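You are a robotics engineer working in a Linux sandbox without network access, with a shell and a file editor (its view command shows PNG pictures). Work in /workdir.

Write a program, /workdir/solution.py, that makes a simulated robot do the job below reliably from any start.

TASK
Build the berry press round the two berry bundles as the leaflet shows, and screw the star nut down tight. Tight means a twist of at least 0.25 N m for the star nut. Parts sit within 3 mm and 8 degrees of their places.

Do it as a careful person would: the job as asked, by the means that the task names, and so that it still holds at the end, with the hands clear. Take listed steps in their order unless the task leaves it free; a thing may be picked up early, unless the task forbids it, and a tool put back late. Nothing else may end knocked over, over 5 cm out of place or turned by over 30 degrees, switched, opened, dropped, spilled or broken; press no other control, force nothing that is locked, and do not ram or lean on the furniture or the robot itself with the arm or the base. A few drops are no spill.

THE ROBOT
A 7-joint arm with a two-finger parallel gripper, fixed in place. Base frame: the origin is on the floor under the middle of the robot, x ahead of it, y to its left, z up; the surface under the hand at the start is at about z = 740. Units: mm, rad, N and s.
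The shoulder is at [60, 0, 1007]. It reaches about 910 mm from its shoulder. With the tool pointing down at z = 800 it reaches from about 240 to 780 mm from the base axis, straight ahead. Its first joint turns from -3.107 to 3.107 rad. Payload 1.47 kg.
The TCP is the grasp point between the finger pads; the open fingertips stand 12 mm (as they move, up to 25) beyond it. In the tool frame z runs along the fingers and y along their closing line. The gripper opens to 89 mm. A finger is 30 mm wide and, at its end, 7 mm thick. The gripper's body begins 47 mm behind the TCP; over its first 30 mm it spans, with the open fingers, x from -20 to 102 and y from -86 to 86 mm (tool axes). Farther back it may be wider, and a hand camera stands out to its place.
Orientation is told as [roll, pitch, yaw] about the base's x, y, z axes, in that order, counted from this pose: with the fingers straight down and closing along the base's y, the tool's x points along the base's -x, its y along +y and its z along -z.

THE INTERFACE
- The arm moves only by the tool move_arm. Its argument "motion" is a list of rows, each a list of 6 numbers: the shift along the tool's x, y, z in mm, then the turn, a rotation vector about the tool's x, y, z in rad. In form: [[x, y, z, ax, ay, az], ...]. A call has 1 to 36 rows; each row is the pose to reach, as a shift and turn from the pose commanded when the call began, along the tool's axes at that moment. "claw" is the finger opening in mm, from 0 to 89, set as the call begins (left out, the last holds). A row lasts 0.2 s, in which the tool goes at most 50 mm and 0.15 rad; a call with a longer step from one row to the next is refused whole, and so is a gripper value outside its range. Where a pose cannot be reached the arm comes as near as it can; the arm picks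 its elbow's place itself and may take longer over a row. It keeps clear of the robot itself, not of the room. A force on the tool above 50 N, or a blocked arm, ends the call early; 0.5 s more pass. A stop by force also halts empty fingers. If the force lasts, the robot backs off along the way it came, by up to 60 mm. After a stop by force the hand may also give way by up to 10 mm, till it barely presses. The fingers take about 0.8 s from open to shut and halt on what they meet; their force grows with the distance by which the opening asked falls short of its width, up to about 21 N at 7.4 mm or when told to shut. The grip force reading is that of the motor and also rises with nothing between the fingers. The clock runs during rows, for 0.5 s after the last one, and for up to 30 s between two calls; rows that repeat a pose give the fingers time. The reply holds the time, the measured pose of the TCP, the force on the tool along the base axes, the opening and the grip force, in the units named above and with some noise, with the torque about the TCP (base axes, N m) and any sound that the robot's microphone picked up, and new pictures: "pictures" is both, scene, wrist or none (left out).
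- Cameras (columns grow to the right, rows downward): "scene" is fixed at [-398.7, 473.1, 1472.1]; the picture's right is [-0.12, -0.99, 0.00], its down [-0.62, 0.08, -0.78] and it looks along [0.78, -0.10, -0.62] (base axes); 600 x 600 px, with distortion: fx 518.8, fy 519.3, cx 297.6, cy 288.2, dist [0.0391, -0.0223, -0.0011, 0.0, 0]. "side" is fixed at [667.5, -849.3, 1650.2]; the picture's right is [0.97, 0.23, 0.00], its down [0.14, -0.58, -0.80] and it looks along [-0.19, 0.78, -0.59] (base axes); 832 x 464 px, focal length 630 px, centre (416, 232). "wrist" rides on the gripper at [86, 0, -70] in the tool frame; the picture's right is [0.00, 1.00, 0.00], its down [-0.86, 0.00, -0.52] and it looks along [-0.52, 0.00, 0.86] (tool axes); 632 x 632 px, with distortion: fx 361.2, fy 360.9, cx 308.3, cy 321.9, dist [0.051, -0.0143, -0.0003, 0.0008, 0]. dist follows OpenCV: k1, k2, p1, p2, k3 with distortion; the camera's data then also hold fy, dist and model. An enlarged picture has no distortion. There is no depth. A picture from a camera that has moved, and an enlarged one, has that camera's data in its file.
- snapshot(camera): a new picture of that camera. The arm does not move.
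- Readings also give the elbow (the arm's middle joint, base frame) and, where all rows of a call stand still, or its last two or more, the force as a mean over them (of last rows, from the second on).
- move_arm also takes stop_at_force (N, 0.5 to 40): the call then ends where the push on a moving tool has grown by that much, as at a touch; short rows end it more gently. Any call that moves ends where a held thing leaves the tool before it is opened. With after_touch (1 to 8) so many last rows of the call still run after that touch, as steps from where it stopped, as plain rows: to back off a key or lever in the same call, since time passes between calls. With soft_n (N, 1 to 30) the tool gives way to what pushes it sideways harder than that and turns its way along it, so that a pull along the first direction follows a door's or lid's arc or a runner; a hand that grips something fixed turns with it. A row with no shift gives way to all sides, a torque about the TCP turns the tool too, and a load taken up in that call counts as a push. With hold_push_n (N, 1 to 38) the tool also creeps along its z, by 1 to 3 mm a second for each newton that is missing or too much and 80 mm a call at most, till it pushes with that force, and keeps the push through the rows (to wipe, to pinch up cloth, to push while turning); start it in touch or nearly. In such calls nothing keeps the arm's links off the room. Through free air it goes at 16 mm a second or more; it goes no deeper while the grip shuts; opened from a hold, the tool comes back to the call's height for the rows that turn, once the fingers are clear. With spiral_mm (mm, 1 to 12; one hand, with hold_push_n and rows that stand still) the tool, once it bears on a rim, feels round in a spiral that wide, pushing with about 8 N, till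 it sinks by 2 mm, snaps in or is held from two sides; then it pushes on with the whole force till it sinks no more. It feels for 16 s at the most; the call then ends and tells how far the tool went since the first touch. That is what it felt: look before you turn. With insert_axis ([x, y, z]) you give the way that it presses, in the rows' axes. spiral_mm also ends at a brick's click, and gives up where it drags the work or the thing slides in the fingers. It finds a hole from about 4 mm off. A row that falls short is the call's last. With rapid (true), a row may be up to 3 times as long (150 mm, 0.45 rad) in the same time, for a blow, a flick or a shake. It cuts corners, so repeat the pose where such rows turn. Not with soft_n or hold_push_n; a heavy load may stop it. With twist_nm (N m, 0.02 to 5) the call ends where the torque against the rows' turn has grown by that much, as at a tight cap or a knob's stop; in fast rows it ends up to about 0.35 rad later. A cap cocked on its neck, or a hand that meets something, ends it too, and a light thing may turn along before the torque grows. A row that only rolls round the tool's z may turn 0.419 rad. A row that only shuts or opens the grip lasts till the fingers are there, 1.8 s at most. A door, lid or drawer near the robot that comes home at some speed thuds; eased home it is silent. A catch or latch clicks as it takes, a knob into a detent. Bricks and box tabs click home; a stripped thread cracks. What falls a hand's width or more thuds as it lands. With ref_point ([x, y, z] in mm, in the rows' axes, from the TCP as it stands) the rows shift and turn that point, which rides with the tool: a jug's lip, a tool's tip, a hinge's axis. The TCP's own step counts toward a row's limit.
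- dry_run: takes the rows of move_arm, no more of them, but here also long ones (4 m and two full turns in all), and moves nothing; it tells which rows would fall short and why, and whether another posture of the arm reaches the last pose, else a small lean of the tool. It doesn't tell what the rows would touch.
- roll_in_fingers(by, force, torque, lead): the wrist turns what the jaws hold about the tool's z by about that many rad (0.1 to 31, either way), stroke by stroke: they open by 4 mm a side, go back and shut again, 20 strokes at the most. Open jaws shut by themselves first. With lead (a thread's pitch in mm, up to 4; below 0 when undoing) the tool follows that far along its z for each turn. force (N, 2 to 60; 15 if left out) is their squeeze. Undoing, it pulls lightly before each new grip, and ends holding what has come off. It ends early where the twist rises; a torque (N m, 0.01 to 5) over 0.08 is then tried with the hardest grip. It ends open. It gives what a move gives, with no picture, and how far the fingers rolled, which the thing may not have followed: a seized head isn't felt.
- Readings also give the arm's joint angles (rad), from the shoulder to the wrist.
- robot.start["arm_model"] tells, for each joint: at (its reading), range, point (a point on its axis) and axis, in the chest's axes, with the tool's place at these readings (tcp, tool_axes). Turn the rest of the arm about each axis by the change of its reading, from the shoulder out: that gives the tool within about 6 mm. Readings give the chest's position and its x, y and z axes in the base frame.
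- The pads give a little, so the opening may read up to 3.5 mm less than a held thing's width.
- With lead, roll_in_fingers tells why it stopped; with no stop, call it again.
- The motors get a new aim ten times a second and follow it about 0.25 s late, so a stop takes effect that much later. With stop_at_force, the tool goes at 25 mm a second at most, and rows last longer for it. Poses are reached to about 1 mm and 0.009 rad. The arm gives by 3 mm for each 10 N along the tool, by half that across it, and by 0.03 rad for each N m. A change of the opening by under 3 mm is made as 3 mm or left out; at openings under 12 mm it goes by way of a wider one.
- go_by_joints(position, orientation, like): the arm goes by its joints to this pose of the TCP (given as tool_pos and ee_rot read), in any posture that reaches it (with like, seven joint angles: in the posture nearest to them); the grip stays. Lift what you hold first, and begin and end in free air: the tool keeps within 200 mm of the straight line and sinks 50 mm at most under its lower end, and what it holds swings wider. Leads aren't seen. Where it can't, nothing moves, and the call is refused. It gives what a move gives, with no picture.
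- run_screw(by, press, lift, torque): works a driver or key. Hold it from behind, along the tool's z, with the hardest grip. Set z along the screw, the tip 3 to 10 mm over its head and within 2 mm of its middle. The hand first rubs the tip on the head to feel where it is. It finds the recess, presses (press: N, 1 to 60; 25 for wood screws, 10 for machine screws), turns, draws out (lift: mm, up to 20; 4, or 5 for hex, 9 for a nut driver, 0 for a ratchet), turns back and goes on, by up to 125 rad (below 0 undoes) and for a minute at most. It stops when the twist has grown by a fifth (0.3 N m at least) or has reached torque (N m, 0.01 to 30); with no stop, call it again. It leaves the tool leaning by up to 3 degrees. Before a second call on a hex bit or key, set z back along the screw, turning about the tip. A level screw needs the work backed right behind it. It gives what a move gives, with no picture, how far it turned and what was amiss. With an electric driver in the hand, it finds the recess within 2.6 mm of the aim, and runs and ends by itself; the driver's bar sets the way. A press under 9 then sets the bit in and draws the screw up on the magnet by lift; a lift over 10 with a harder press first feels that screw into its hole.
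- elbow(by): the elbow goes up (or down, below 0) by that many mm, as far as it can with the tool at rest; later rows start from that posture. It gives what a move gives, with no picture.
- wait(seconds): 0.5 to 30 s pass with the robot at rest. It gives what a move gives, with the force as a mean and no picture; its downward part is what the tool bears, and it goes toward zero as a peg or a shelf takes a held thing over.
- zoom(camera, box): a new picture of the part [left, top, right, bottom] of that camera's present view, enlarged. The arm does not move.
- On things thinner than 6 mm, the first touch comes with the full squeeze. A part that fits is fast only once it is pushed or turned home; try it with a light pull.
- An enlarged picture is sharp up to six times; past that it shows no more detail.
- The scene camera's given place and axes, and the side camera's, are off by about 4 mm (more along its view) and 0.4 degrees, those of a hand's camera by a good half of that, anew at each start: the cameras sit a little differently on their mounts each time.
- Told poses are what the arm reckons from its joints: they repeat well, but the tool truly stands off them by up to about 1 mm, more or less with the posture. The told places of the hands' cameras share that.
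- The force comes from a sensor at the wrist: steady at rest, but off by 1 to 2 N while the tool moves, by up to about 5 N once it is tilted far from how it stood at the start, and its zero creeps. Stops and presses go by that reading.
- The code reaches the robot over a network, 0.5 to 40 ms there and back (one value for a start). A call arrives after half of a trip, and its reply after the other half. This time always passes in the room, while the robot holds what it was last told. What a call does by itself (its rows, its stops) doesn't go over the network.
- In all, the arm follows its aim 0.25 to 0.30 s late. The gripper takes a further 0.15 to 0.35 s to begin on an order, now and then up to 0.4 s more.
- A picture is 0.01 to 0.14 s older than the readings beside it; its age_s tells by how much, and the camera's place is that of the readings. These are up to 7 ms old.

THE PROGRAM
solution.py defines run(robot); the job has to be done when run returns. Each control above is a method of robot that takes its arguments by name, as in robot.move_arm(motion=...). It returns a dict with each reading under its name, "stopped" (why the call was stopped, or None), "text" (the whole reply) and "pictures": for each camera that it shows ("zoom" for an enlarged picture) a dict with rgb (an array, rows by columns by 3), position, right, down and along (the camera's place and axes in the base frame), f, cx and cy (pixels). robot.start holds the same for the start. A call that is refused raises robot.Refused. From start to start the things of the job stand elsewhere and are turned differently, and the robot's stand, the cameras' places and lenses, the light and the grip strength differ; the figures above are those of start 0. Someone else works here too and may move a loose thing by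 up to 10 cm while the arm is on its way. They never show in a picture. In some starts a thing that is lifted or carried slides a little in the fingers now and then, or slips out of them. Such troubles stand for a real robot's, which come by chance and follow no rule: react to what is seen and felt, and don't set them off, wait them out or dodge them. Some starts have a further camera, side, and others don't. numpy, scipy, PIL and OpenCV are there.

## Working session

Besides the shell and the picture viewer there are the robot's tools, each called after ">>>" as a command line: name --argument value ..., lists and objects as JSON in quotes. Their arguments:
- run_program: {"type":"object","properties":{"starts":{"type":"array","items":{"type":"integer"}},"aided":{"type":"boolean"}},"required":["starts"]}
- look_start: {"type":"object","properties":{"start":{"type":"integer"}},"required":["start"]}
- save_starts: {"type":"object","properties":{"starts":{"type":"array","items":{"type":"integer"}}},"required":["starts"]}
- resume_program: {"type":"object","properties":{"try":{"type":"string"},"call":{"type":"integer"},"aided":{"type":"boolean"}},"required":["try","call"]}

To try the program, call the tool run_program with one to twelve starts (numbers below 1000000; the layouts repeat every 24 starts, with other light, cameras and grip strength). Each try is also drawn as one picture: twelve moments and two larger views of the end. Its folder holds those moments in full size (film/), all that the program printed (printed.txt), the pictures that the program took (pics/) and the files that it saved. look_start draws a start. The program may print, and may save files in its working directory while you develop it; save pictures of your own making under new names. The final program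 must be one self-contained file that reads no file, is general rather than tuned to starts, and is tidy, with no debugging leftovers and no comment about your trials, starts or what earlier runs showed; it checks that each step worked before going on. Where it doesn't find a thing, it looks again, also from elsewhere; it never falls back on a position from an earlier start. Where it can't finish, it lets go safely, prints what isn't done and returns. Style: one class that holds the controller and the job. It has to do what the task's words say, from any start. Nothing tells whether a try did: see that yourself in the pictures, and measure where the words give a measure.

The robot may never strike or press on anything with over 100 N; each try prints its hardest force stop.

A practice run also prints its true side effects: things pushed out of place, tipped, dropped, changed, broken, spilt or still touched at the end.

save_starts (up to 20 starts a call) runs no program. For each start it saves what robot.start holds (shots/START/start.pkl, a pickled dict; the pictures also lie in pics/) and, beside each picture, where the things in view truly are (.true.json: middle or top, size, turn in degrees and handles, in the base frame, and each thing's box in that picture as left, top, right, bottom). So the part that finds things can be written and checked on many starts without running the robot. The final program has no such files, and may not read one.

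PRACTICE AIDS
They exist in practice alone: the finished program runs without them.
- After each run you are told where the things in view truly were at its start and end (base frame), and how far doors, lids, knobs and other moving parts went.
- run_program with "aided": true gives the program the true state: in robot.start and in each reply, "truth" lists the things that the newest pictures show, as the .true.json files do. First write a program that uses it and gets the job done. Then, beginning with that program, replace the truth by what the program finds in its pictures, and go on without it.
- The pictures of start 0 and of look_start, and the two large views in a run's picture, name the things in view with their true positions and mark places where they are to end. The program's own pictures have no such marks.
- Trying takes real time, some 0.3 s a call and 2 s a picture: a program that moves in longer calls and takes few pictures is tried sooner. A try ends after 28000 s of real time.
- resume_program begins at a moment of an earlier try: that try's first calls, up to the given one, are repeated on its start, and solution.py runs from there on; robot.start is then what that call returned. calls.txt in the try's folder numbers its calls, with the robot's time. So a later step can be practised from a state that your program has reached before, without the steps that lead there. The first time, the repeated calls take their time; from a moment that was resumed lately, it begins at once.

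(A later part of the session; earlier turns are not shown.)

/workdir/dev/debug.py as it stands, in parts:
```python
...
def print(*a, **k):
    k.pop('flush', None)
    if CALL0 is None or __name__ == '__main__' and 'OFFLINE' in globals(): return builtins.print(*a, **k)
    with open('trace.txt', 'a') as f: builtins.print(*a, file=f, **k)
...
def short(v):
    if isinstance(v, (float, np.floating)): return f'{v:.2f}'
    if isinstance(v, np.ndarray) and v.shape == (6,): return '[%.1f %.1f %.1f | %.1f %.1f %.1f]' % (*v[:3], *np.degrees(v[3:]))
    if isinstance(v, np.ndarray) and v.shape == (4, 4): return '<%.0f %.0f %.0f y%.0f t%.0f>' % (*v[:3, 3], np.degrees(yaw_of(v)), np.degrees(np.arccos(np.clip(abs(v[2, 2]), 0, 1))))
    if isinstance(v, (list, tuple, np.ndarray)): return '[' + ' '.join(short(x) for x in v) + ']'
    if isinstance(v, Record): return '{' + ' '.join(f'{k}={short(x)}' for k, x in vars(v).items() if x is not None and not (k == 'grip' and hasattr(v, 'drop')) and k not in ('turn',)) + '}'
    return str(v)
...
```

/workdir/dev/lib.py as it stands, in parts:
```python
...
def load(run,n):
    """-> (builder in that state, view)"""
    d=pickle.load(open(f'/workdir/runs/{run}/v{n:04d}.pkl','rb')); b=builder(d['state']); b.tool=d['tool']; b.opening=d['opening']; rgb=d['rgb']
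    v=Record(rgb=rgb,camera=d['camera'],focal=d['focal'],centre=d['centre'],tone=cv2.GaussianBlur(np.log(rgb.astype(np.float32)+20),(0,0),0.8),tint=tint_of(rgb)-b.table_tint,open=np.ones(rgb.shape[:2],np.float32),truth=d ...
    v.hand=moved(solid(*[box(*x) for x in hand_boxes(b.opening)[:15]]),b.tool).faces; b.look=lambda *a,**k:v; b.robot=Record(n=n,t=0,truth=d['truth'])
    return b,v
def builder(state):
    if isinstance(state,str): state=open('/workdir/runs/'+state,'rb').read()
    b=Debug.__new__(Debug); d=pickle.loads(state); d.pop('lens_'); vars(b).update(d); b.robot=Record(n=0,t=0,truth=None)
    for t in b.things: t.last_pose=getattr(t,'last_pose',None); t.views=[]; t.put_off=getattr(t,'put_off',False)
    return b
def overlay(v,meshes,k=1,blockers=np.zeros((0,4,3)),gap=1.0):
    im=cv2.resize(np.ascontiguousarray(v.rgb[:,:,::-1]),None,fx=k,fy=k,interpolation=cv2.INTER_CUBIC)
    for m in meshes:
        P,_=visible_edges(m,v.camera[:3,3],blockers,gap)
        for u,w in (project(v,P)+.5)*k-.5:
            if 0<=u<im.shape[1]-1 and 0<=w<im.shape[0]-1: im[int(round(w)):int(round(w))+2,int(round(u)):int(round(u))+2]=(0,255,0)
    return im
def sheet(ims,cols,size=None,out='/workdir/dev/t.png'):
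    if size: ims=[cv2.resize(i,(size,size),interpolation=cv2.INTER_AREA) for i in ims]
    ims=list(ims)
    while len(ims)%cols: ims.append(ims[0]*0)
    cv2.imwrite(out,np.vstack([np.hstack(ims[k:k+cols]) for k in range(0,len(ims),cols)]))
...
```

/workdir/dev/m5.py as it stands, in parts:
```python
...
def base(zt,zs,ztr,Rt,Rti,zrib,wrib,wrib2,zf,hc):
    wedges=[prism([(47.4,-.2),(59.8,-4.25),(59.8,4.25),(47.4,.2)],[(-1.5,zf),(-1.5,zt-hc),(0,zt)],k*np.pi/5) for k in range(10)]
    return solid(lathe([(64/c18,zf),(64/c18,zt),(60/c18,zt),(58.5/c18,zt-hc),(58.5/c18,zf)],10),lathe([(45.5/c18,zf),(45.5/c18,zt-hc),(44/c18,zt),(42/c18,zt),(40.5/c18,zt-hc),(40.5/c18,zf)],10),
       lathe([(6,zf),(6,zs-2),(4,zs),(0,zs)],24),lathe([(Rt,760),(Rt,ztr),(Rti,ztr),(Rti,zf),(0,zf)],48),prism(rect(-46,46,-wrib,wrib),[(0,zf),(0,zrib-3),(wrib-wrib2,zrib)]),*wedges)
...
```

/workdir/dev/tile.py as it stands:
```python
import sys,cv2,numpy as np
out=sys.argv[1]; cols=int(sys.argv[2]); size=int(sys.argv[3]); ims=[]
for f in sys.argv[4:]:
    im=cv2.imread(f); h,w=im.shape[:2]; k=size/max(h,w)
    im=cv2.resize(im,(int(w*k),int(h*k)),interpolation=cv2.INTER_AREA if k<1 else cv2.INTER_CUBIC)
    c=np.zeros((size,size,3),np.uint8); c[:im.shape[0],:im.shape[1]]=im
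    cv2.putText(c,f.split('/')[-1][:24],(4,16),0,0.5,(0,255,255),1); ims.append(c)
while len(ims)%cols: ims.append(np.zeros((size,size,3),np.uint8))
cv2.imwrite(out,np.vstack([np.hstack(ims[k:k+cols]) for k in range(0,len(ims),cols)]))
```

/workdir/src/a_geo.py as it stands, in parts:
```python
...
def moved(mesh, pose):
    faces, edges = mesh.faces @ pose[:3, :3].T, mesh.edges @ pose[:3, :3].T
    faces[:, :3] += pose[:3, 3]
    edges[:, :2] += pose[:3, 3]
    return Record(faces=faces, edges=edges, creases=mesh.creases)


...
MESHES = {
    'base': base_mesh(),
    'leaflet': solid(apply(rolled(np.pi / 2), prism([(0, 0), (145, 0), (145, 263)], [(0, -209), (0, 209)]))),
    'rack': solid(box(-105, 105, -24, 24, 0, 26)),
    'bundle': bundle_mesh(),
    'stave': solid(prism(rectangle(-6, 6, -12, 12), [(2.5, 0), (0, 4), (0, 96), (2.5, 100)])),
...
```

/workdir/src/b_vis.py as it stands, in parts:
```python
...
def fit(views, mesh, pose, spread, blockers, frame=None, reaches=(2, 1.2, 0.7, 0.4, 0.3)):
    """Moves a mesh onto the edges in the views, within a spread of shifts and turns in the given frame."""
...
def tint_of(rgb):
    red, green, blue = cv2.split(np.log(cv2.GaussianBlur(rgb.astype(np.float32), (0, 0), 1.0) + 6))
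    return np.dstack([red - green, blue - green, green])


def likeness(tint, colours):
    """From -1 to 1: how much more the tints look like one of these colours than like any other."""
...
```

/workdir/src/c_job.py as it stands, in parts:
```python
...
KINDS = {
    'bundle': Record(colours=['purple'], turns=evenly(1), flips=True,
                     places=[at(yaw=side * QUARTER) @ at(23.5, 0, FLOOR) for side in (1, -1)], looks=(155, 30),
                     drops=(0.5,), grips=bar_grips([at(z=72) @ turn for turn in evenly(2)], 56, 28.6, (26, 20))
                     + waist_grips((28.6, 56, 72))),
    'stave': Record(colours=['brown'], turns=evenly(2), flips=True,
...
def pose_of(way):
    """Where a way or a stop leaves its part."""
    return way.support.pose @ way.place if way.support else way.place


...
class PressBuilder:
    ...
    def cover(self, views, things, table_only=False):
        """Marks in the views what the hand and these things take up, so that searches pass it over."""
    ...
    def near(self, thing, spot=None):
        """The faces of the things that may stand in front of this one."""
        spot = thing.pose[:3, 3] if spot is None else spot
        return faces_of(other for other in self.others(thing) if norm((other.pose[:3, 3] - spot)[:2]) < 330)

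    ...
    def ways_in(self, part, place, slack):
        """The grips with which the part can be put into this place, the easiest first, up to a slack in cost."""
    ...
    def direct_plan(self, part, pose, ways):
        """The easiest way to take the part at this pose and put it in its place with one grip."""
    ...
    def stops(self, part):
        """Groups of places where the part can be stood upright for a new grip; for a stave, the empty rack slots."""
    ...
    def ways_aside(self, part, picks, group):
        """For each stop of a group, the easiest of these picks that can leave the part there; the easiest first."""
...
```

```bash
cd /workdir && awk '/== .* top hoop/,/== .* plate/' runs/016_start6/trace.txt | cut -c1-170; tail -12 runs/016_start16/trace.txt | cut -c1-170 | head -5
```

```text
== #310 top hoop cpu 159
#312 t623 inspect top hoop quality=0.57 share=0.93 <688 193 739 y41 t0> | err [0.18 1.07 -0.18] yaw -1 tilt 0/0
#321 t635 found top hoop quality=0.71 share=0.92 <688 193 738 y-139 t0> | err [0.14 0.97 -1.28] yaw -1 tilt 0/0
#321 t635 plan top hoop plan=[<-29 47 32 y32 t0> 15.80 base 8.10 5.88]
#323 t646 confirm top hoop quality=0.63 mean=0.71 | err [0.10 0.97 -1.02] yaw 0 tilt 0/0
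#326 t650 confirm top hoop quality=0.71 mean=0.68 | err [0.00 0.84 -0.27] yaw 0 tilt 0/1
#327 t652 gripped top hoop width=15.80 opening=15.20 force=28.30
#333 t661 inspect top hoop quality=0.67 share=0.91 <689 194 740 y-138 t1> | err [-0.03 0.64 0.61] yaw 1 tilt 0/1
#333 t661 plan top hoop plan=[<-29 47 32 y-148 t0> 15.80 base 8.10 6.14]
#335 t666 confirm top hoop quality=0.72 mean=0.68 | err [0.04 0.35 0.80] yaw 0 tilt 0/1
#338 t669 confirm top hoop quality=0.87 mean=0.74 | err [-0.07 0.03 0.65] yaw 0 tilt 0/0
#339 t670 gripped top hoop width=15.80 opening=15.20 force=28.00
#345 t679 inspect top hoop quality=0.55 share=0.91 <688 194 740 y-138 t0> | err [0.27 -0.21 0.09] yaw 1 tilt 0/0
#353 t690 found top hoop quality=0.76 share=0.89 <688 194 739 y41 t1> | err [0.38 0.32 -0.17] yaw 0 tilt 0/1
#353 t690 plan top hoop plan=[<-15 53 32 y16 t0> 15.80 base 8.10 6.23]
#355 t701 confirm top hoop quality=0.80 mean=0.77 | err [0.33 0.30 -0.10] yaw 0 tilt 0/1
#358 t705 confirm top hoop quality=0.58 mean=0.70 | err [0.51 0.54 -0.49] yaw -0 tilt 0/1
#359 t706 gripped top hoop width=15.80 opening=15.20 force=27.70
#365 t715 inspect top hoop quality=0.65 share=0.90 <689 196 740 y-139 t0> | err [0.11 0.65 0.44] yaw 1 tilt 0/0
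#365 t715 plan top hoop plan=[<15 53 32 y164 t0> 15.80 base 8.10 6.45]
#367 t719 confirm top hoop quality=0.82 mean=0.75 | err [-0.14 0.35 0.24] yaw 1 tilt 0/0
  #369 STOP move_arm stopped in row 10: the force on the tool changed by as much as was asked; the commanded pose now lies on the row's line, as far along as the tool got
#372 t726 inspect top hoop quality=0.14 share=-0.64 <676 195 740 y-140 t0> | err [-77.57 6.44 0.86] yaw -0 tilt 0/0
#381 t742 found top hoop quality=0.75 share=0.90 <754 190 739 y-140 t1> | err [0.19 1.06 -0.47] yaw -0 tilt 0/1
#381 t742 plan top hoop plan=[<-15 53 32 y-164 t0> 15.80 base 8.10 6.27]
#383 t752 confirm top hoop quality=0.70 mean=0.74 | err [0.19 1.11 -0.56] yaw -0 tilt 0/1
#386 t756 confirm top hoop quality=0.61 mean=0.68 | err [0.11 0.91 -0.32] yaw -0 tilt 0/1
#387 t758 gripped top hoop width=15.80 opening=15.20 force=27.40
#396 t790 held top hoop quality=0.89 tried=[0.89 0.89 0.88 0.87] slid=[1.0 0.0 1.7 | 0.6 -1.0 -0.8] | err [0.10 0.57 0.50] yaw 0 tilt 1/1
#396 t790 base base quality=0.73 off=[0.1 -0.1 0.2 | 0.1 -0.1 -0.1]
#399 t796 held top hoop quality=0.92 tried=[0.92] slid=[-0.0 -0.1 0.2 | 0.1 -0.2 -0.1] | err [0.18 -0.06 -0.39] yaw 1 tilt 0/0
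#399 t796 base base quality=0.74 off=[0.2 0.0 0.3 | 0.0 -0.1 -0.2]
#400 t798 lowered top hoop left=[-0.43 -0.35 1.04] force=[0.30 -1.40 -3.20]
#403 t800 seated top hoop quality=0.92 off=[-0.4 -1.0 -0.4 | 0.1 0.2 -0.8] | err [-0.47 0.39 -0.77] yaw 0 tilt 0/0
== #403 plate cpu 203
    self.fit_next(kind)
    ~~~~~~~~~~~~~^^^^^^
  File "solution.py", line 1543, in fit_next
    return super().fit_next(kind)
           ~~~~~~~~~~~~~~~~^^^^^^
```

```bash
cd /workdir && sed -n '327,334p;339,346p' runs/016_start6/calls.txt; ls runs/016_start6/ | grep -E "o03[2-6]" | tr '\n' ' '; ls runs/016_start11 | grep -E "o03[56]" | tr '\n' ' '; python dev/tile.py dev/t.png 3 520 runs/016_start11/o0355.jpg runs/016_start11/o0357.jpg runs/016_start11/o0360.jpg runs/016_start6/o0312.jpg runs/016_start6/o0326.jpg runs/016_start6/o0396.jpg
```

```text
327 652.1 s move_arm
328 653.9 s move_arm
329 656.7 s move_arm
330 657.9 s move_arm
331 659.4 s move_arm
332 660.8 s go_by_joints
333 660.8 s zoom
334 665.6 s go_by_joints
339 670.4 s move_arm
340 672.1 s move_arm
341 674.4 s move_arm
342 675.6 s move_arm
343 677.1 s move_arm
344 679.1 s go_by_joints
345 679.1 s zoom
346 680.8 s go_by_joints
o0321.jpg o0323.jpg o0326.jpg o0333.jpg o0335.jpg o0338.jpg o0345.jpg o0353.jpg o0355.jpg o0358.jpg o0365.jpg o0367.jpg o0353.jpg o0355.jpg o0357.jpg o0360.jpg 
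```

View /workdir/dev/t.png

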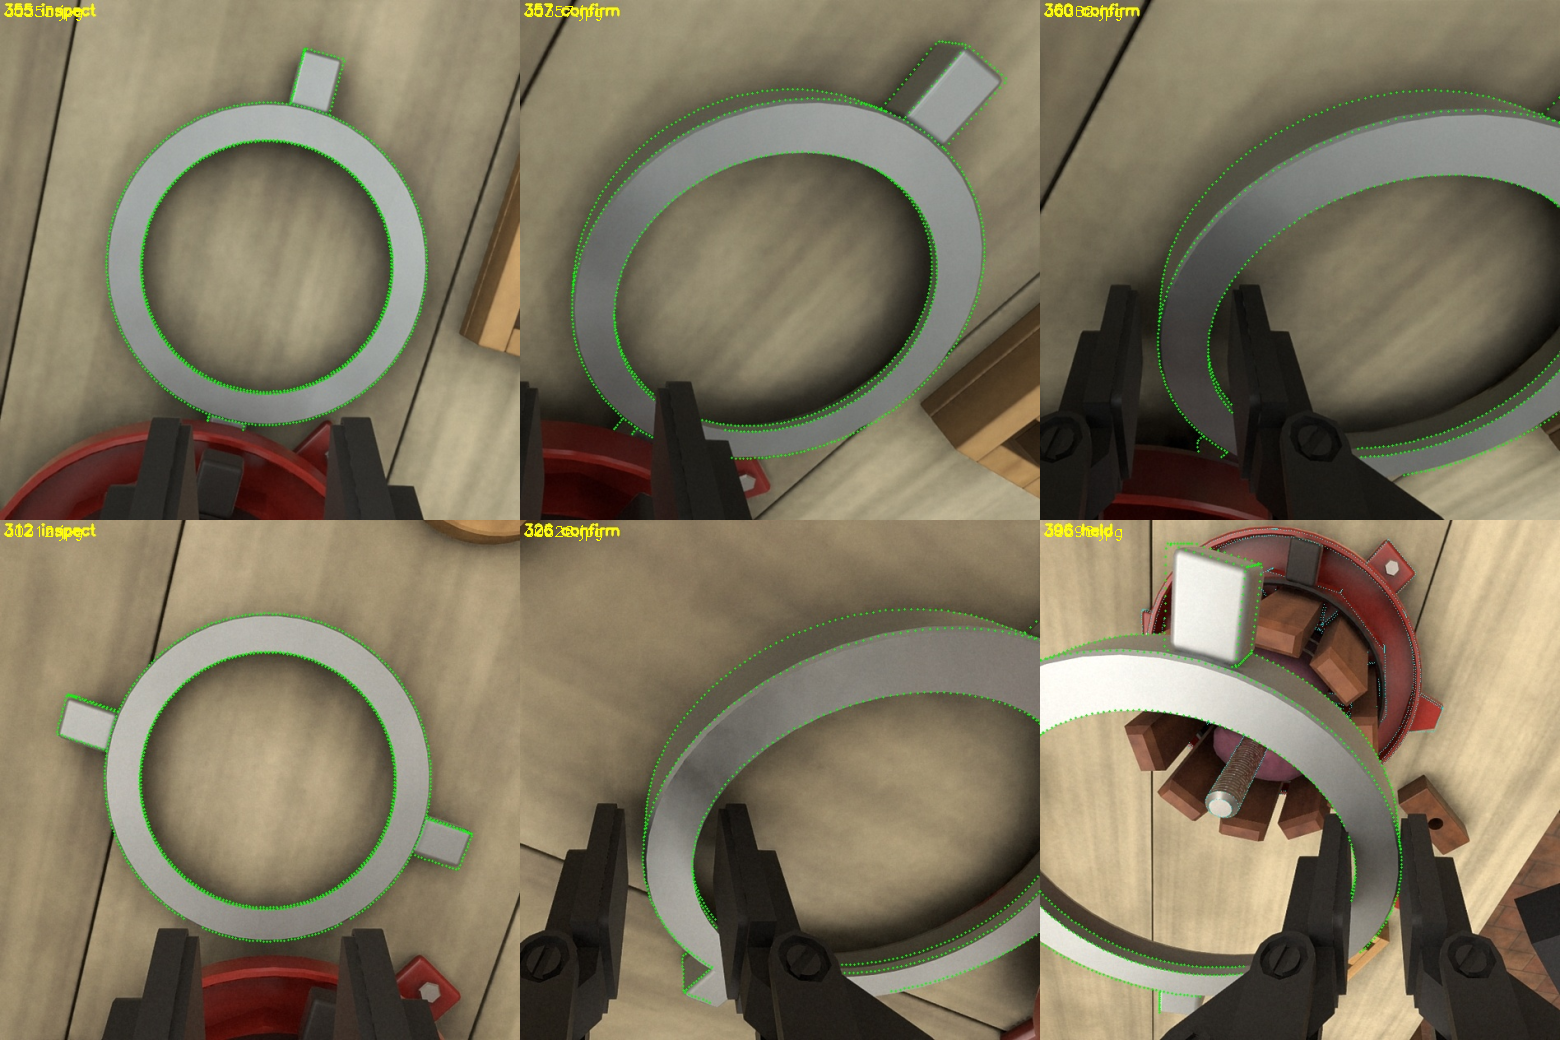

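```bash
cd /workdir && cat > dev/k17.py <<'EOF'
exec(open('/workdir/dev/lib.py').read())
b,v=load('016_start6',396); pose=b.tool@b.in_hand
m=fit([v],MESHES['top hoop'],pose,[2,1,2,.05,.06,.02],b.near(b.held))
im=overlay(v,[moved(MESHES['top hoop'],m.pose)],3,v.hand,4)
b,w=load('016_start11',357); p=[t for t in b.things if t.kind=='top hoop'][0]
im2=overlay(w,[moved(MESHES['top hoop'],p.pose)],3,w.hand,4)
print(im.shape)
sheet([im[50:750,300:1500],im2[100:800,600:1800]],1)
EOF
python dev/k17.py
cat > dev/k18.py <<'EOF'
exec(open('/workdir/dev/lib.py').read())
b=builder('016_start16/s_end.pkl'); b.reading={'joint angles':np.zeros(7)}
p=[t for t in b.things if t.kind=='black hoop'][0]; place=KINDS['black hoop'].places[0]
print(short(p.pose),short(b.base.pose))
ways=b.ways_in(p,place,3.5); print(len(ways),[short([w.grip.tool,w.cost]) for w in ways[:4]])
picks=b.picks(p,p.pose); print(len(picks),[short([k.grip.tool,k.grip.width,k.cost]) for k in picks[:4]])
print([short(g[0].place) for g in b.stops(p)]); print(b.table_outline)
for t in b.things:
    if t.place is None: print(t.kind,short(t.pose))
for g in b.stops(p)[:8]:
    pl=b.ways_aside(p,picks,g); print(len(pl),[b.direct_plan(p,pose_of(x.way),ways) is not None for x in pl])
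EOF
python dev/k18.py
```

```text
(1896, 1896, 3)
<378 445 740 y49 t0> <516 304 740 y45 t0>
6 ['[<80 0 27 y-0 t0> 2.13]', '[<80 0 27 y-0 t0> 2.13]', '[<81 -0 28 y-0 t4> 2.21]', '[<81 -0 28 y-0 t4> 2.21]']
40 ['[<0 61 28 y180 t0> 4.89 1.05]', '[<17 59 28 y164 t0> 4.89 1.05]', '[<17 59 28 y-16 t0> 4.89 1.05]', '[<-17 59 28 y-164 t0> 4.89 1.07]']
['<276 564 740 y0 t0>', '<296 644 740 y0 t0>', '<216 604 740 y0 t0>', '<136 584 740 y0 t0>', '<176 664 740 y0 t0>', '<96 644 740 y0 t0>', '<56 584 740 y0 t0>', '<316 504 740 y0 t0>']
[[ 801.63 -329.44]
 [1432.96  306.36]
 [ 513.32 1219.53]
 [-118.01  583.73]]
base <516 304 740 y45 t0>
leaflet <602 418 740 y47 t0>
rack <245 342 740 y153 t0>
rack <566 32 740 y138 t0>
top hoop <726 114 740 y98 t0>
plate <778 -93 740 y-10 t0>
block <396 150 740 y63 t0>
nut <618 242 740 y-7 t0>
black hoop <378 445 740 y49 t0>
12 [False, False, False, False, False, False, False, False, False, False, False, False]
12 [False, False, False, False, False, False, False, False, False, False, False, False]
12 [False, False, False, False, False, False, False, False, False, False, False, False]
12 [False, False, False, False, False, False, False, False, False, False, False, False]
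12 [False, False, False, False, False, False, False, False, False, False, False, False]
12 [False, False, False, False, False, False, False, False, False, False, False, False]
12 [False, False, False, False, False, False, False, False, False, False, False, False]
12 [False, False, False, False, False, False, False, False, False, False, False, False]
```

View /workdir/dev/t.png

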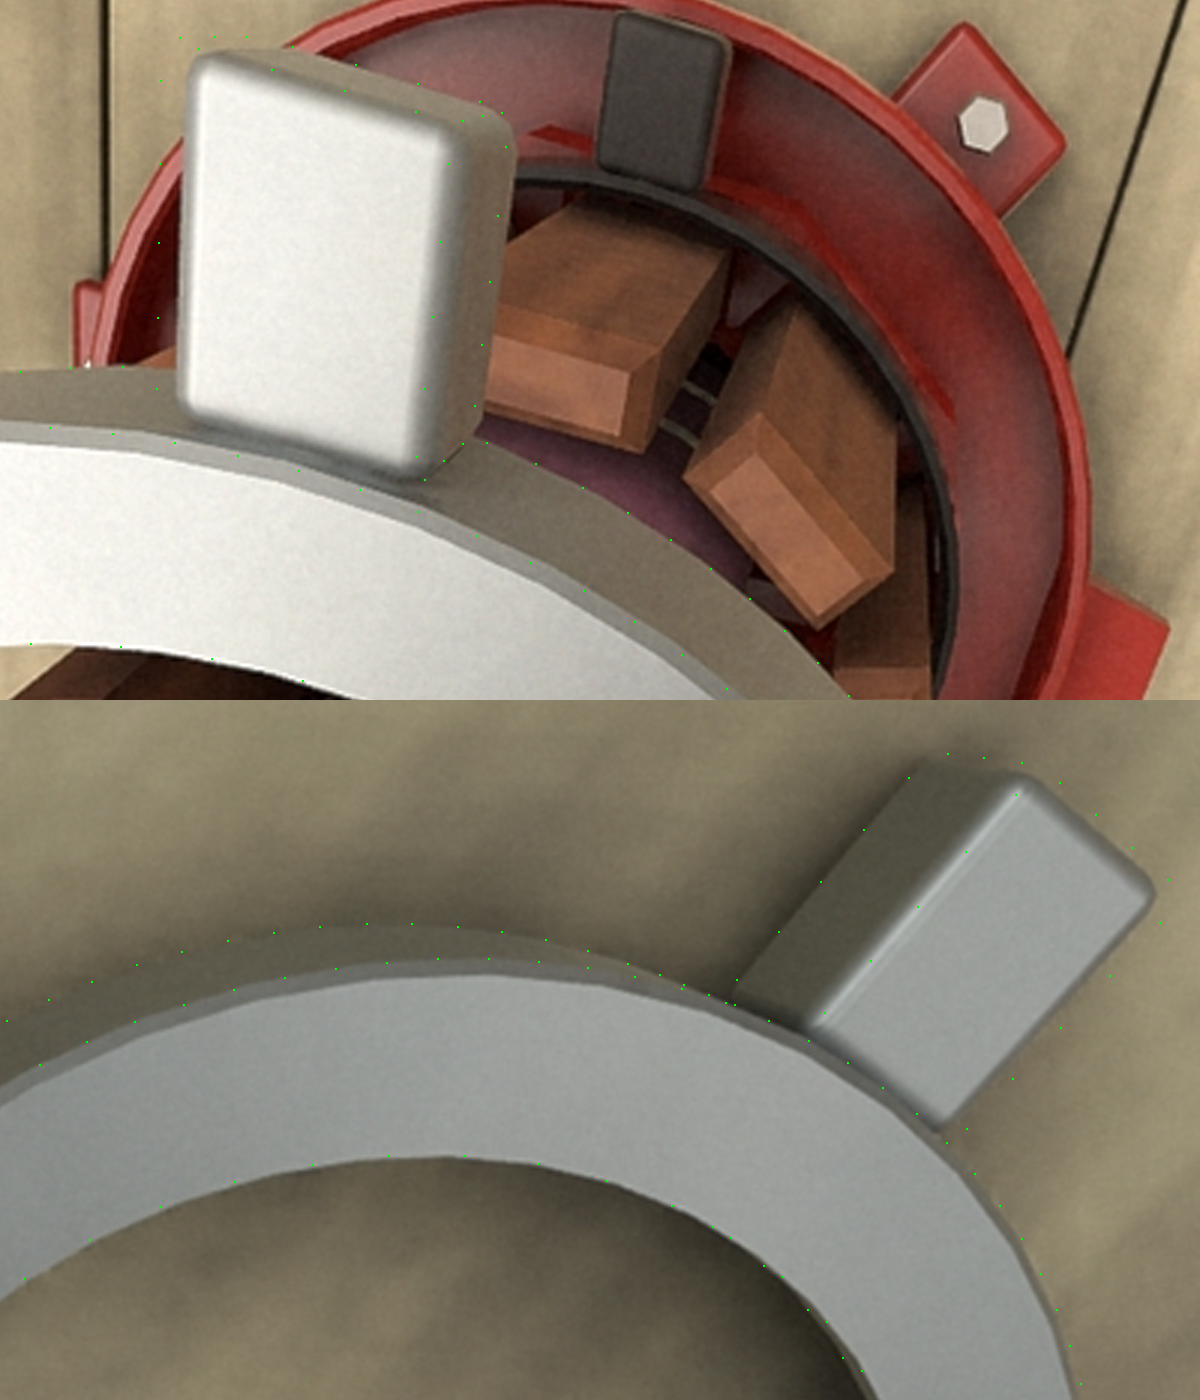

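```bash
cd /workdir && for s in 2 3 7 8; do awk '/== .* plate/,/== .* block/' runs/016_start$s/trace.txt | grep -v STOP | sed 's/quality//; s/tried=\[[^]]*\]//' | cut -c1-135; done; awk '/== .* plate/,/== .* block/' runs/016_start13/trace.txt | cut -c1-135
```

```text
== #297 plate cpu 161
#299 t591 inspect plate =0.98 share=0.94 <868 128 740 y7 t0> | err [0.43 -0.28 -0.16] yaw -72 tilt 0/0
#299 t591 plan plate plan=[<2 0 44 y180 t30> 34 base 0.50 1.70]
#302 t605 confirm plate =0.91 mean=0.92 | err [0.49 -0.36 0.07] yaw 78 tilt 0/0
#305 t609 confirm plate =0.95 mean=0.96 | err [0.54 -0.33 0.19] yaw 78 tilt 0/0
#306 t610 gripped plate width=34 opening=32.80 force=28.00
#309 t615 held plate =0.93  slid=[-0.3 0.1 -0.0 | 0.1 -0.2 0.0] | err [0.79 -0.22 -0.11] yaw 76 tilt 0/0
#309 t615 base base =0.70 off=[0.8 0.2 0.9 | -0.0 0.0 0.1]
#311 t619 lowered plate left=[0.57 -0.14 68.13] force=[0.10 0.00 -0.70]
#313 t620 held plate =0.93  slid=[-0.1 -0.1 -0.0 | -0.1 -0.2 0.1] | err [0.72 -0.13 0.45] yaw 76 tilt 0/0
#313 t620 base base =0.73 off=[0.7 0.1 0.9 | -0.0 0.0 0.0]
#315 t624 lowered plate left=[0.07 -0.36 69.78] force=[-0.20 -0.30 -0.10]
#317 t625 held plate =0.92  slid=[0.2 0.3 0.0 | 0.0 -0.2 0.0] | err [0.47 -0.68 0.38] yaw 76 tilt 0/0
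#317 t625 base base =0.71 off=[0.8 -0.0 0.9 | -0.0 0.0 0.1]
#319 t632 lowered plate left=[1.11 -0.45 25.96] force=[3.50 -0.80 -1.70]
#324 t638 held plate =0.97  slid=[-0.1 -0.2 -0.0 | 0.1 0.1 0.1] | err [1.26 -0.06 0.38] yaw 76 tilt 0/0
#325 t641 lowered plate left=[-0.30 -0.05 0.37] force=[0.10 0.00 -0.60]
#329 t645 inspect plate =0.97 share=0.94 <415 504 740 y-150 t0> | err [0.22 0.29 -0.26] yaw 76 tilt 0/0
#329 t645 plan plate plan=[<0 0 45 y180 t0> 34 base 0.50 0.15]
#331 t658 confirm plate =0.94 mean=0.95 | err [0.24 0.24 -0.41] yaw 15 tilt 0/0
#334 t661 confirm plate =0.89 mean=0.93 | err [0.27 0.24 -0.24] yaw 15 tilt 0/0
#335 t663 gripped plate width=34 opening=32.80 force=28.10
#340 t670 held plate =0.90  slid=[0.3 -0.3 -0.2 | -0.0 -0.1 0.1] | err [0.18 -0.47 -0.15] yaw 15 tilt 0/0
#340 t670 base base =0.64 off=[-0.1 -0.0 -0.1 | -0.0 0.0 0.3]
#342 t679 lowered plate left=[-0.28 -0.24 0.71] force=[0.00 -0.20 -0.60]
#345 t682 seated plate =0.96 off=[0.2 0.6 -0.1 | -0.1 -0.1 0.3] | err [-0.07 -0.58 0.01] yaw 14 tilt 0/0
== #345 block cpu 190
== #306 plate cpu 167
#308 t603 inspect plate =0.96 share=0.94 <850 125 740 y-10 t0> | err [0.69 -0.36 -0.05] yaw -60 tilt 0/0
#308 t603 plan plate plan=[<2 0 44 y180 t22> 34 base 0.50 1.27]
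#311 t616 confirm plate =0.95 mean=0.95 | err [0.70 -0.26 -0.13] yaw -60 tilt 0/0
#314 t619 confirm plate =0.90 mean=0.95 | err [0.66 -0.22 0.23] yaw -61 tilt 0/0
#315 t620 gripped plate width=34 opening=33.90 force=27.60
#319 t626 held plate =0.89  slid=[0.2 0.4 -0.0 | 0.2 0.1 -0.1] | err [0.78 -0.13 0.12] yaw -61 tilt 0/0
#319 t626 base base =0.72 off=[0.3 -0.1 -0.1 | 0.0 -0.0 -0.1]
#321 t631 lowered plate left=[0.88 -0.07 70.02] force=[-0.50 0.60 -0.70]
#323 t632 held plate =0.89  slid=[-0.4 -0.1 -0.0 | -0.1 -0.3 0.0] | err [0.60 -0.08 -0.02] yaw -60 tilt 1/1
#323 t632 base base =0.71 off=[-0.0 -0.0 -0.2 | -0.0 -0.0 -0.1]
#325 t636 lowered plate left=[-0.31 -0.22 70.14] force=[-1.80 0.20 0.70]
#327 t637 held plate =0.90  slid=[0.5 -0.0 0.2 | -0.1 -0.6 0.1] | err [0.65 -0.52 -0.28] yaw -61 tilt 1/1
#327 t637 base base =0.70 off=[0.1 0.1 -0.2 | 0.0 -0.0 -0.1]
#329 t643 lowered plate left=[1.45 0.10 33.57] force=[0.90 1.50 -1.50]
#334 t650 held plate =0.92  slid=[0.1 -0.0 0.4 | -0.1 0.1 0.0] | err [1.03 0.63 -0.72] yaw -61 tilt 0/0
#336 t654 lowered plate left=[0.27 -0.41 0.96] force=[-0.70 0.30 -0.50]
#340 t659 inspect plate =0.98 share=0.95 <357 464 740 y-138 t0> | err [0.58 0.81 -0.08] yaw -49 tilt 0/0
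#340 t659 plan plate plan=[<0 0 45 y180 t0> 34 base 0.50 0.13]
#342 t671 confirm plate =0.96 mean=0.97 | err [0.56 0.80 -0.23] yaw -79 tilt 0/0
#345 t674 confirm plate =0.90 mean=0.95 | err [0.58 0.80 -0.20] yaw -79 tilt 0/0
#346 t676 gripped plate width=34 opening=33.10 force=27.50
#351 t681 held plate =0.93  slid=[-0.0 0.4 0.4 | -0.2 -0.0 0.3] | err [0.03 0.41 -0.25] yaw -80 tilt 0/0
#351 t681 base base =0.71 off=[0.1 -0.0 -0.3 | 0.0 0.0 -0.0]
#352 t689 lowered plate left=[0.11 -0.64 0.18] force=[-0.60 0.40 -0.70]
#355 t692 seated plate =0.96 off=[-0.1 0.7 -0.4 | -0.1 -0.1 -0.2] | err [0.49 -0.67 -0.45] yaw -78 tilt 0/0
== #355 block cpu 195
== #381 plate cpu 178
#383 t790 inspect plate =0.94 share=0.96 <715 14 740 y11 t0> | err [-0.01 -0.27 0.09] yaw -62 tilt 0/0
#383 t790 plan plate plan=[<0 0 45 y180 t0> 34 base 0.50 0.14]
#386 t803 confirm plate =0.89 mean=0.92 | err [0.02 -0.06 0.70] yaw 58 tilt 0/0
#389 t806 confirm plate =0.85 mean=0.91 | err [0.05 0.09 0.48] yaw 58 tilt 0/0
#390 t808 gripped plate width=34 opening=34.00 force=27.70
#394 t813 held plate =0.87  slid=[-0.1 1.0 0.0 | -0.2 0.2 0.1] | err [-0.07 -0.27 0.17] yaw 58 tilt 0/0
#394 t813 base base =0.65 off=[0.2 0.2 -0.1 | -0.0 0.0 -0.2]
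#396 t817 lowered plate left=[0.59 -0.26 69.47] force=[0.00 -0.10 -1.10]
#398 t818 held plate =0.87  slid=[0.5 0.2 0.0 | 0.0 -0.9 0.2] | err [0.16 -0.32 0.32] yaw 58 tilt 1/1
#398 t818 base base =0.61 off=[0.3 -0.0 0.1 | 0.0 0.0 -0.2]
#400 t823 lowered plate left=[0.07 0.66 69.19] force=[-0.60 -0.40 -0.80]
#402 t824 held plate =0.88  slid=[-0.4 0.2 0.2 | -0.2 -3.6 -0.0] | err [-0.22 -0.02 0.08] yaw 58 tilt 4/3
#402 t824 base base =0.65 off=[-0.1 0.1 -0.3 | 0.0 0.0 -0.2]
#404 t833 lowered plate left=[0.58 -0.53 0.31] force=[-0.20 -0.10 -0.50]
#407 t836 seated plate =0.94 off=[0.8 0.2 -0.0 | 0.1 -0.1 -0.1] | err [0.09 0.45 0.20] yaw 58 tilt 0/0
== #407 block cpu 193
== #299 plate cpu 155
#301 t580 inspect plate =0.94 share=0.94 <861 110 740 y23 t0> | err [-0.51 -0.09 -0.44] yaw -89 tilt 0/0
#301 t580 plan plate plan=[<2 0 44 y180 t22> 34 base 0.50 1.24]
#304 t593 confirm plate =0.94 mean=0.94 | err [-0.37 -0.14 -0.38] yaw -89 tilt 0/0
#307 t596 confirm plate =0.96 mean=0.95 | err [-0.41 -0.16 -0.51] yaw -88 tilt 0/0
#308 t598 gripped plate width=34 opening=34.00 force=28.20
#311 t603 held plate =0.90  slid=[0.1 0.3 0.3 | 0.0 0.1 0.1] | err [0.13 0.50 -0.36] yaw -88 tilt 0/0
#311 t603 base base =0.60 off=[0.1 -0.4 -0.0 | -0.0 -0.0 -0.1]
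#313 t608 lowered plate left=[0.77 0.51 68.67] force=[-0.30 0.60 -1.30]
#315 t608 held plate =0.92  slid=[0.0 -0.2 0.0 | -0.0 -0.4 0.2] | err [-0.01 -0.14 -0.16] yaw -88 tilt 1/1
#315 t608 base base =0.60 off=[0.2 0.2 0.1 | -0.0 -0.0 0.1]
#317 t612 lowered plate left=[0.53 0.08 70.48] force=[-1.00 0.10 -1.50]
#319 t613 held plate =0.90  slid=[-0.0 0.3 -0.3 | 0.0 -0.4 -0.0] | err [0.24 -0.09 -0.27] yaw -88 tilt 0/0
#319 t613 base base =0.61 off=[0.2 -0.2 0.3 | -0.0 -0.0 0.1]
#321 t622 lowered plate left=[0.25 0.51 0.26] force=[2.90 1.40 -1.70]
#324 t625 seated plate =0.94 off=[0.5 -0.2 0.4 | 0.1 0.1 0.0] | err [-0.07 1.09 0.32] yaw -89 tilt 0/0
== #324 block cpu 170
== #337 plate cpu 166
#339 t647 inspect plate quality=0.98 share=0.96 <760 26 740 y43 t0> | err [0.63 -3.32 -0.39] yaw -35 tilt 0/0
#339 t647 plan plate plan=[<0 0 45 y180 t0> 34 base 0.50 0.14]
#342 t661 confirm plate quality=0.54 mean=0.65 | err [1.08 -2.79 2.71] yaw 55 tilt 0/0
#345 t664 confirm plate quality=0.80 mean=0.68 | err [0.82 -0.77 0.58] yaw 55 tilt 0/0
#346 t665 gripped plate width=34 opening=33.60 force=28.40
#351 t671 held plate quality=0.86 tried=[0.86 0.51 0.49 0.44] slid=[-0.7 1.7 1.1 | 0.1 -0.3 -0.0] | err [-0.08 0.35 0.18] yaw 54 tilt 0
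#351 t671 base base quality=0.70 off=[-1.3 -0.1 -1.4 | 0.0 0.0 0.2]
#352 t680 lowered plate left=[0.13 0.09 0.42] force=[-0.80 -0.40 1.70]
#355 t682 seated plate quality=0.97 off=[0.5 0.8 -0.1 | 0.0 -0.1 0.8] | err [-0.54 0.09 -0.13] yaw 54 tilt 0/0
== #355 block cpu 180
```

```bash
cd /workdir && grep -h "mount" runs/01[56]*/trace.txt | cut -c1-100; grep inspect runs/016_start13/trace.txt | sed 's/quality//' | cut -c1-125; sed -n 336,340p runs/016_start13/calls.txt; python - <<'EOF'
exec(open('/workdir/dev/lib.py').read())
for n in (317,339,357):
    try:
        b,v=load('016_start13',n); print(n,short(b.tool),short(v.camera))
    except Exception as e: print(e)
EOF
ls runs/016_start13/pics | head -5; cat runs/016_start13/pics/$(ls runs/016_start13/pics | grep json | tail -1) | head -c 900
```

```text
mount [1.8 2.0 -1.3 | 0.1 0.1 -0.2] base [516.38 375.03 740.06] 44.92073803914548
mount [0.1 1.1 0.3 | -0.1 0.0 0.0] base [445.18 375.   739.93] 44.996515660893046
mount [-0.5 -0.4 0.5 | -0.0 -0.0 -0.0] base [622.69 198.24 740.14] 44.98283171264985
mount [-0.2 0.1 0.4 | -0.0 0.1 0.1] base [587.45 304.22 740.28] 45.057309822376354
mount [-3.2 -0.1 -1.0 | 0.0 0.1 -0.0] base [516.15 374.77 740.  ] 44.618395148111155
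mount [-0.2 2.8 -1.7 | 0.2 -0.0 -0.0] base [480.69 268.67 740.34] 45.118608414208225
mount [-1.7 -0.2 -3.9 | 0.3 0.3 0.1] base [630.25 -50.6  739.98] 0.021665638557303125
mount [0.6 2.4 0.3 | 0.1 -0.0 0.2] base [516.17 303.86 739.54] 44.9137164616687
mount [-2.3 1.2 1.8 | -0.1 -0.1 -0.2] base [516.52 303.75 740.1 ] 45.03361043018542
mount [-1.2 0.4 1.1 | -0.0 0.2 0.1] base [516.54 304.02 739.91] 44.708406159771286
mount [-1.3 0.2 1.4 | 0.3 0.1 -0.1] base [551.52 268.96 740.1 ] 44.86355525817202
mount [-0.6 0.2 0.3 | -0.0 0.0 0.0] base [480.85 339.39 740.22] 44.989498553830515
mount [-1.9 0.6 1.4 | 0.2 -0.0 0.0] base [516.43 304.28 739.91] 45.115197915107636
mount [0.3 2.0 4.9 | -0.0 0.2 0.0] base [551.6  268.45 739.77] 45.0471740261734
#40 t75 inspect bundle =0.94 share=0.76 <130 500 740 y164 t0> | err [-0.08 -0.28 -0.14] yaw -0 tilt 0/0
#61 t111 inspect bundle =0.96 share=0.90 <442 698 740 y48 t0> | err [-0.91 -1.04 0.01] yaw 0 tilt 0/0
#75 t136 inspect bundle =0.94 share=0.95 <117 536 740 y60 t0> | err [-0.26 0.48 0.12] yaw -0 tilt 0/0
#95 t168 inspect stave =0.96 share=1.00 <342 366 748 y143 t0> | err [-0.68 0.33 0.07] yaw -0 tilt 0/0
#115 t208 inspect stave =0.95 share=1.00 <307 392 748 y142 t0> | err [-0.65 0.26 0.06] yaw -1 tilt 0/0
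#137 t250 inspect stave =0.96 share=1.00 <378 340 748 y142 t0> | err [-0.29 0.66 0.24] yaw -1 tilt 0/0
#156 t287 inspect stave =0.96 share=0.97 <273 420 748 y142 t0> | err [-0.31 0.84 0.16] yaw -1 tilt 0/0
#174 t325 inspect stave =0.95 share=0.96 <237 446 748 y142 t0> | err [-0.62 0.05 0.18] yaw -1 tilt 0/0
#195 t367 inspect stave =0.95 share=1.00 <511 178 748 y140 t0> | err [0.71 0.39 0.08] yaw 0 tilt 0/0
#214 t405 inspect stave =0.94 share=0.96 <545 151 748 y141 t0> | err [0.66 0.58 0.08] yaw 1 tilt 0/0
#233 t443 inspect stave =0.95 share=0.96 <578 122 748 y141 t0> | err [0.17 0.35 0.13] yaw 1 tilt 0/0
#251 t473 inspect stave =0.94 share=1.00 <613 94 748 y140 t0> | err [0.94 -0.00 0.10] yaw 0 tilt 0/0
#271 t506 inspect stave =0.95 share=0.99 <647 67 748 y141 t0> | err [0.68 0.82 0.13] yaw 1 tilt 0/0
#292 t546 inspect black hoop =0.80 share=0.67 <234 681 740 y101 t0> | err [-1.89 0.39 0.42] yaw -0 tilt 0/0
#315 t601 inspect top hoop =0.67 share=0.86 <696 256 740 y101 t0> | err [1.09 -1.16 0.06] yaw 0 tilt 0/0
#339 t647 inspect plate =0.98 share=0.96 <760 26 740 y43 t0> | err [0.63 -3.32 -0.39] yaw -35 tilt 0/0
#359 t685 inspect block =0.96 share=0.59 <432 578 740 y2 t0> | err [-0.50 -0.75 -0.37] yaw -1 tilt 0/0
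#379 t715 inspect nut =0.96 share=0.70 <476 263 740 y3 t0>
#398 t745 inspect nut =0.97 share=0.76 <676 235 740 y60 t0>
336 645.1 s move_arm
337 645.2 s zoom
338 646.8 s go_by_joints
339 646.8 s zoom
340 659.7 s go_by_joints
317 <656 219 837 y-47 t0> <717 158 908 y-137 t31>
339 <730 46 926 y-30 t19> <782 19 1021 y-120 t12>
[Errno 2] No such file or directory: '/workdir/runs/016_start13/v0357.pkl'
000_scene.json
000_scene.png
000_side.json
000_side.png
000_wrist.json
{"position": [434.0, 398.0, 1015.9], "right": [0.2689, 0.9632, -0.0054], "down": [0.8255, -0.2276, 0.5165], "along": [0.4962, -0.1434, -0.8563], "f": 605.4, "cx": 305.4, "cy": 352.0, "age_s": 0.105}
```

```bash
cd /workdir && ls runs/016_start7 | grep -E "^v00[0-3]" | tr '\n' ' '; cat > dev/k19.py <<'EOF'
exec(open('/workdir/dev/lib.py').read())
ims=[]
for run in ('016_start7','016_start13'):
    ns=sorted(int(f[-8:-4]) for f in glob.glob(f'/workdir/runs/{run}/v00*.pkl'))[:3]
    b=builder(f'{run}/'+sorted(glob.glob(f'/workdir/runs/{run}/s0*.pkl'))[0].split('/')[-1])
    print(b.table_outline, [(t.kind,short(t.pose)) for t in b.things if t.kind in('leaflet','base')])
    for n in ns[1:]:
        _,v=load(run,n); v.tint=tint_of(v.rgb)-b.table_tint
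        b.cover([v],[t for t in b.things if t.kind!='black hoop' and t.pose is not None],True)
        e=likeness(v.tint,['black'])*v.open
        ims+=[np.ascontiguousarray(v.rgb[:,:,::-1]),cv2.cvtColor(((e+1)*127).astype(np.uint8),cv2.COLOR_GRAY2BGR)]
ims.append(cv2.imread('/workdir/runs/016_start7/o0024.jpg'));ims.append(cv2.imread('/workdir/runs/016_start7/o0311.jpg'));ims.append(cv2.imread('/workdir/runs/016_start13/o0024.jpg'))
sheet(ims,4,420)
EOF
python dev/k19.py
```

```text
v0002.pkl v0004.pkl v0006.pkl v0008.pkl v0010.pkl v0012.pkl v0014.pkl v0016.pkl v0018.pkl v0020.pkl v0022.pkl v0024.pkl v0026.pkl v0029.pkl v0032.pkl v0037.pkl [[ 767.15 -294.48]
 [1395.06  333.43]
 [ 472.99 1255.5 ]
 [-154.92  627.59]] [('base', '<481 339 740 y45 t0>'), ('leaflet', '<660 501 740 y45 t0>')]
[[ 794.77 -262.37]
 [1387.43  321.57]
 [ 477.83 1244.75]
 [-114.83  660.81]] [('base', '<516 375 740 y45 t0>'), ('leaflet', '<650 505 740 y40 t0>')]
```

View /workdir/dev/t.png

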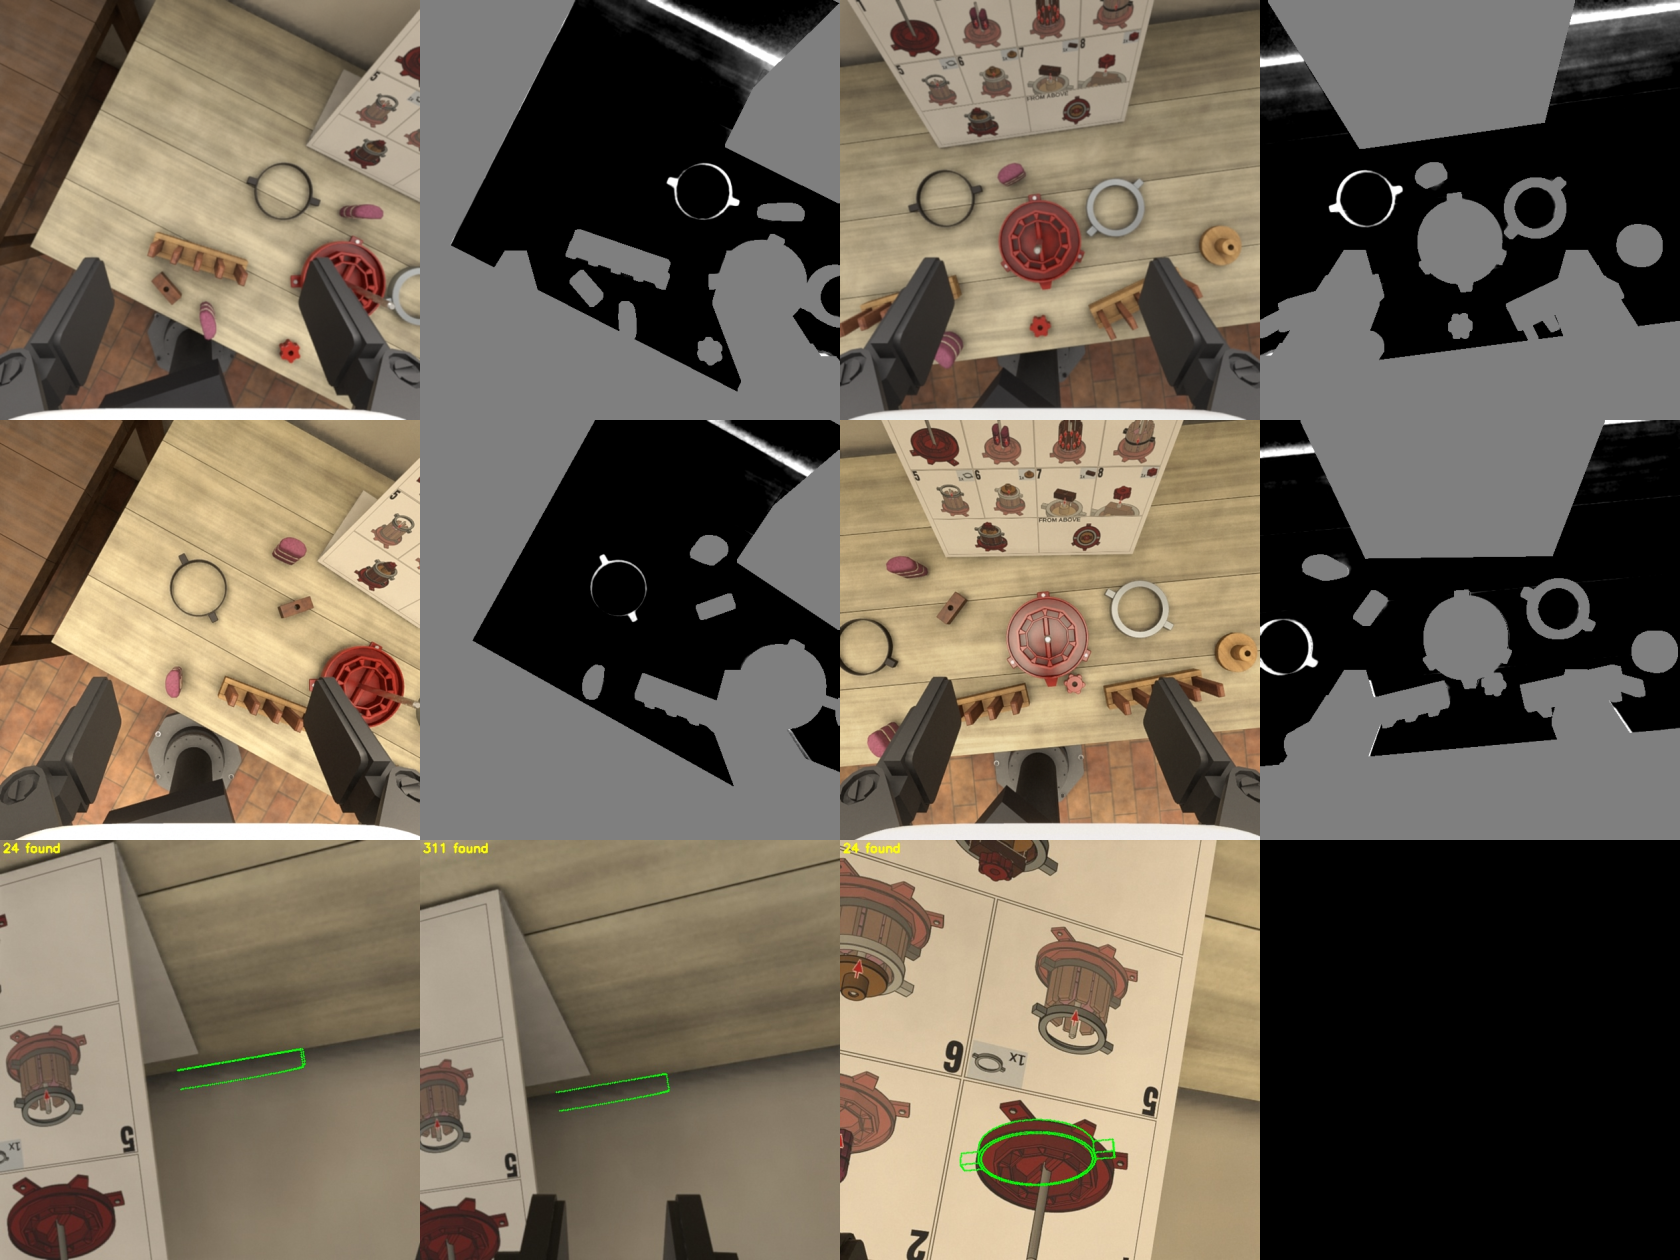

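```bash
cd /workdir && awk '/== .* nut/,0' runs/016_start8/trace.txt | cut -c1-135 | head -14; cat dev/k11.py; python - <<'EOF'
exec(open('/workdir/dev/lib.py').read())
b,v=load('016_start8',343); b.reading={'joint angles':np.zeros(7)}
p=[t for t in b.things if t.kind=='nut'][0]; print(short(p.pose),short(b.base.pose), short(inv(b.base.pose)@p.pose))
EOF
```

```text
== #341 nut cpu 176
#343 t653 inspect nut quality=0.95 share=0.74 <409 211 740 y42 t0>
#343 t653 plan nut plan=None
#345 t658 inspect nut quality=0.97 share=0.74 <408 211 740 y42 t0>
#345 t658 plan nut plan=[<0 0 28 y180 t0> 43 base 0.00 3.01]
#348 t662 confirm nut quality=0.93 mean=0.94
#351 t665 confirm nut quality=0.86 mean=0.91
#352 t667 gripped nut width=43 opening=43.20 force=27.90
#356 t672 held nut quality=0.81 tried=[0.81 0.77 0.76 0.77] slid=[-0.3 0.1 1.2 | 0.2 0.2 -0.1]
#356 t672 base base quality=0.69 off=[0.2 0.5 1.4 | 0.0 -0.0 -0.0]
#358 t676 lowered nut left=[-0.33 -0.73 -0.52] force=[0.50 0.60 -1.10]
  #359 STOP move_arm stopped in row 13: the force on the tool changed by as much as was asked; the commanded pose now lies on the row's
#360 t686 turned nut h=164.55 angle=4.95 moment=[-0.03 -0.19 0.01]
  #361 STOP move_arm stopped in row 11: the force on the tool changed by as much as was asked; the commanded pose now lies on the row's
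# offline survey replay: table + parts
exec(open('/workdir/dev/lib.py').read())
for run in sys.argv[1:]:
    ns=sorted(int(f[-8:-4]) for f in glob.glob(f'/workdir/runs/{run}/v*.pkl'))[:3]
    b=builder(f'{run}/'+sorted(glob.glob(f'/workdir/runs/{run}/s0*.pkl'))[0].split('/')[-1])
    views=[]
    for n in ns:
        _,v=load(run,n); v.camera=v.camera@b.mount; v.tint=tint_of(v.rgb)-b.table_tint; views.append(v)
    b.things=[b.base]; b.robot.truth=[dict(name=[k for k,x in NAMES.items() if x==kind][0],centre=apply(p,UP*POINTS[kind][:,2].max()/2),yaw=np.degrees(yaw_of(p)),tilt=0) for kind,p in truth(int(run.split('start')[1]))]
    import os; os.chdir('/tmp')
    b.find_table(views); b.find_leaflet(views); print(run,apply(inv(b.base.pose),np.c_[b.table_outline,np.full(4,740)])[:,:2].round().tolist()); b.find_parts(views)
<409 211 740 y45 t0> <516 304 740 y45 t0> <-142 10 0 y-0 t0>
```

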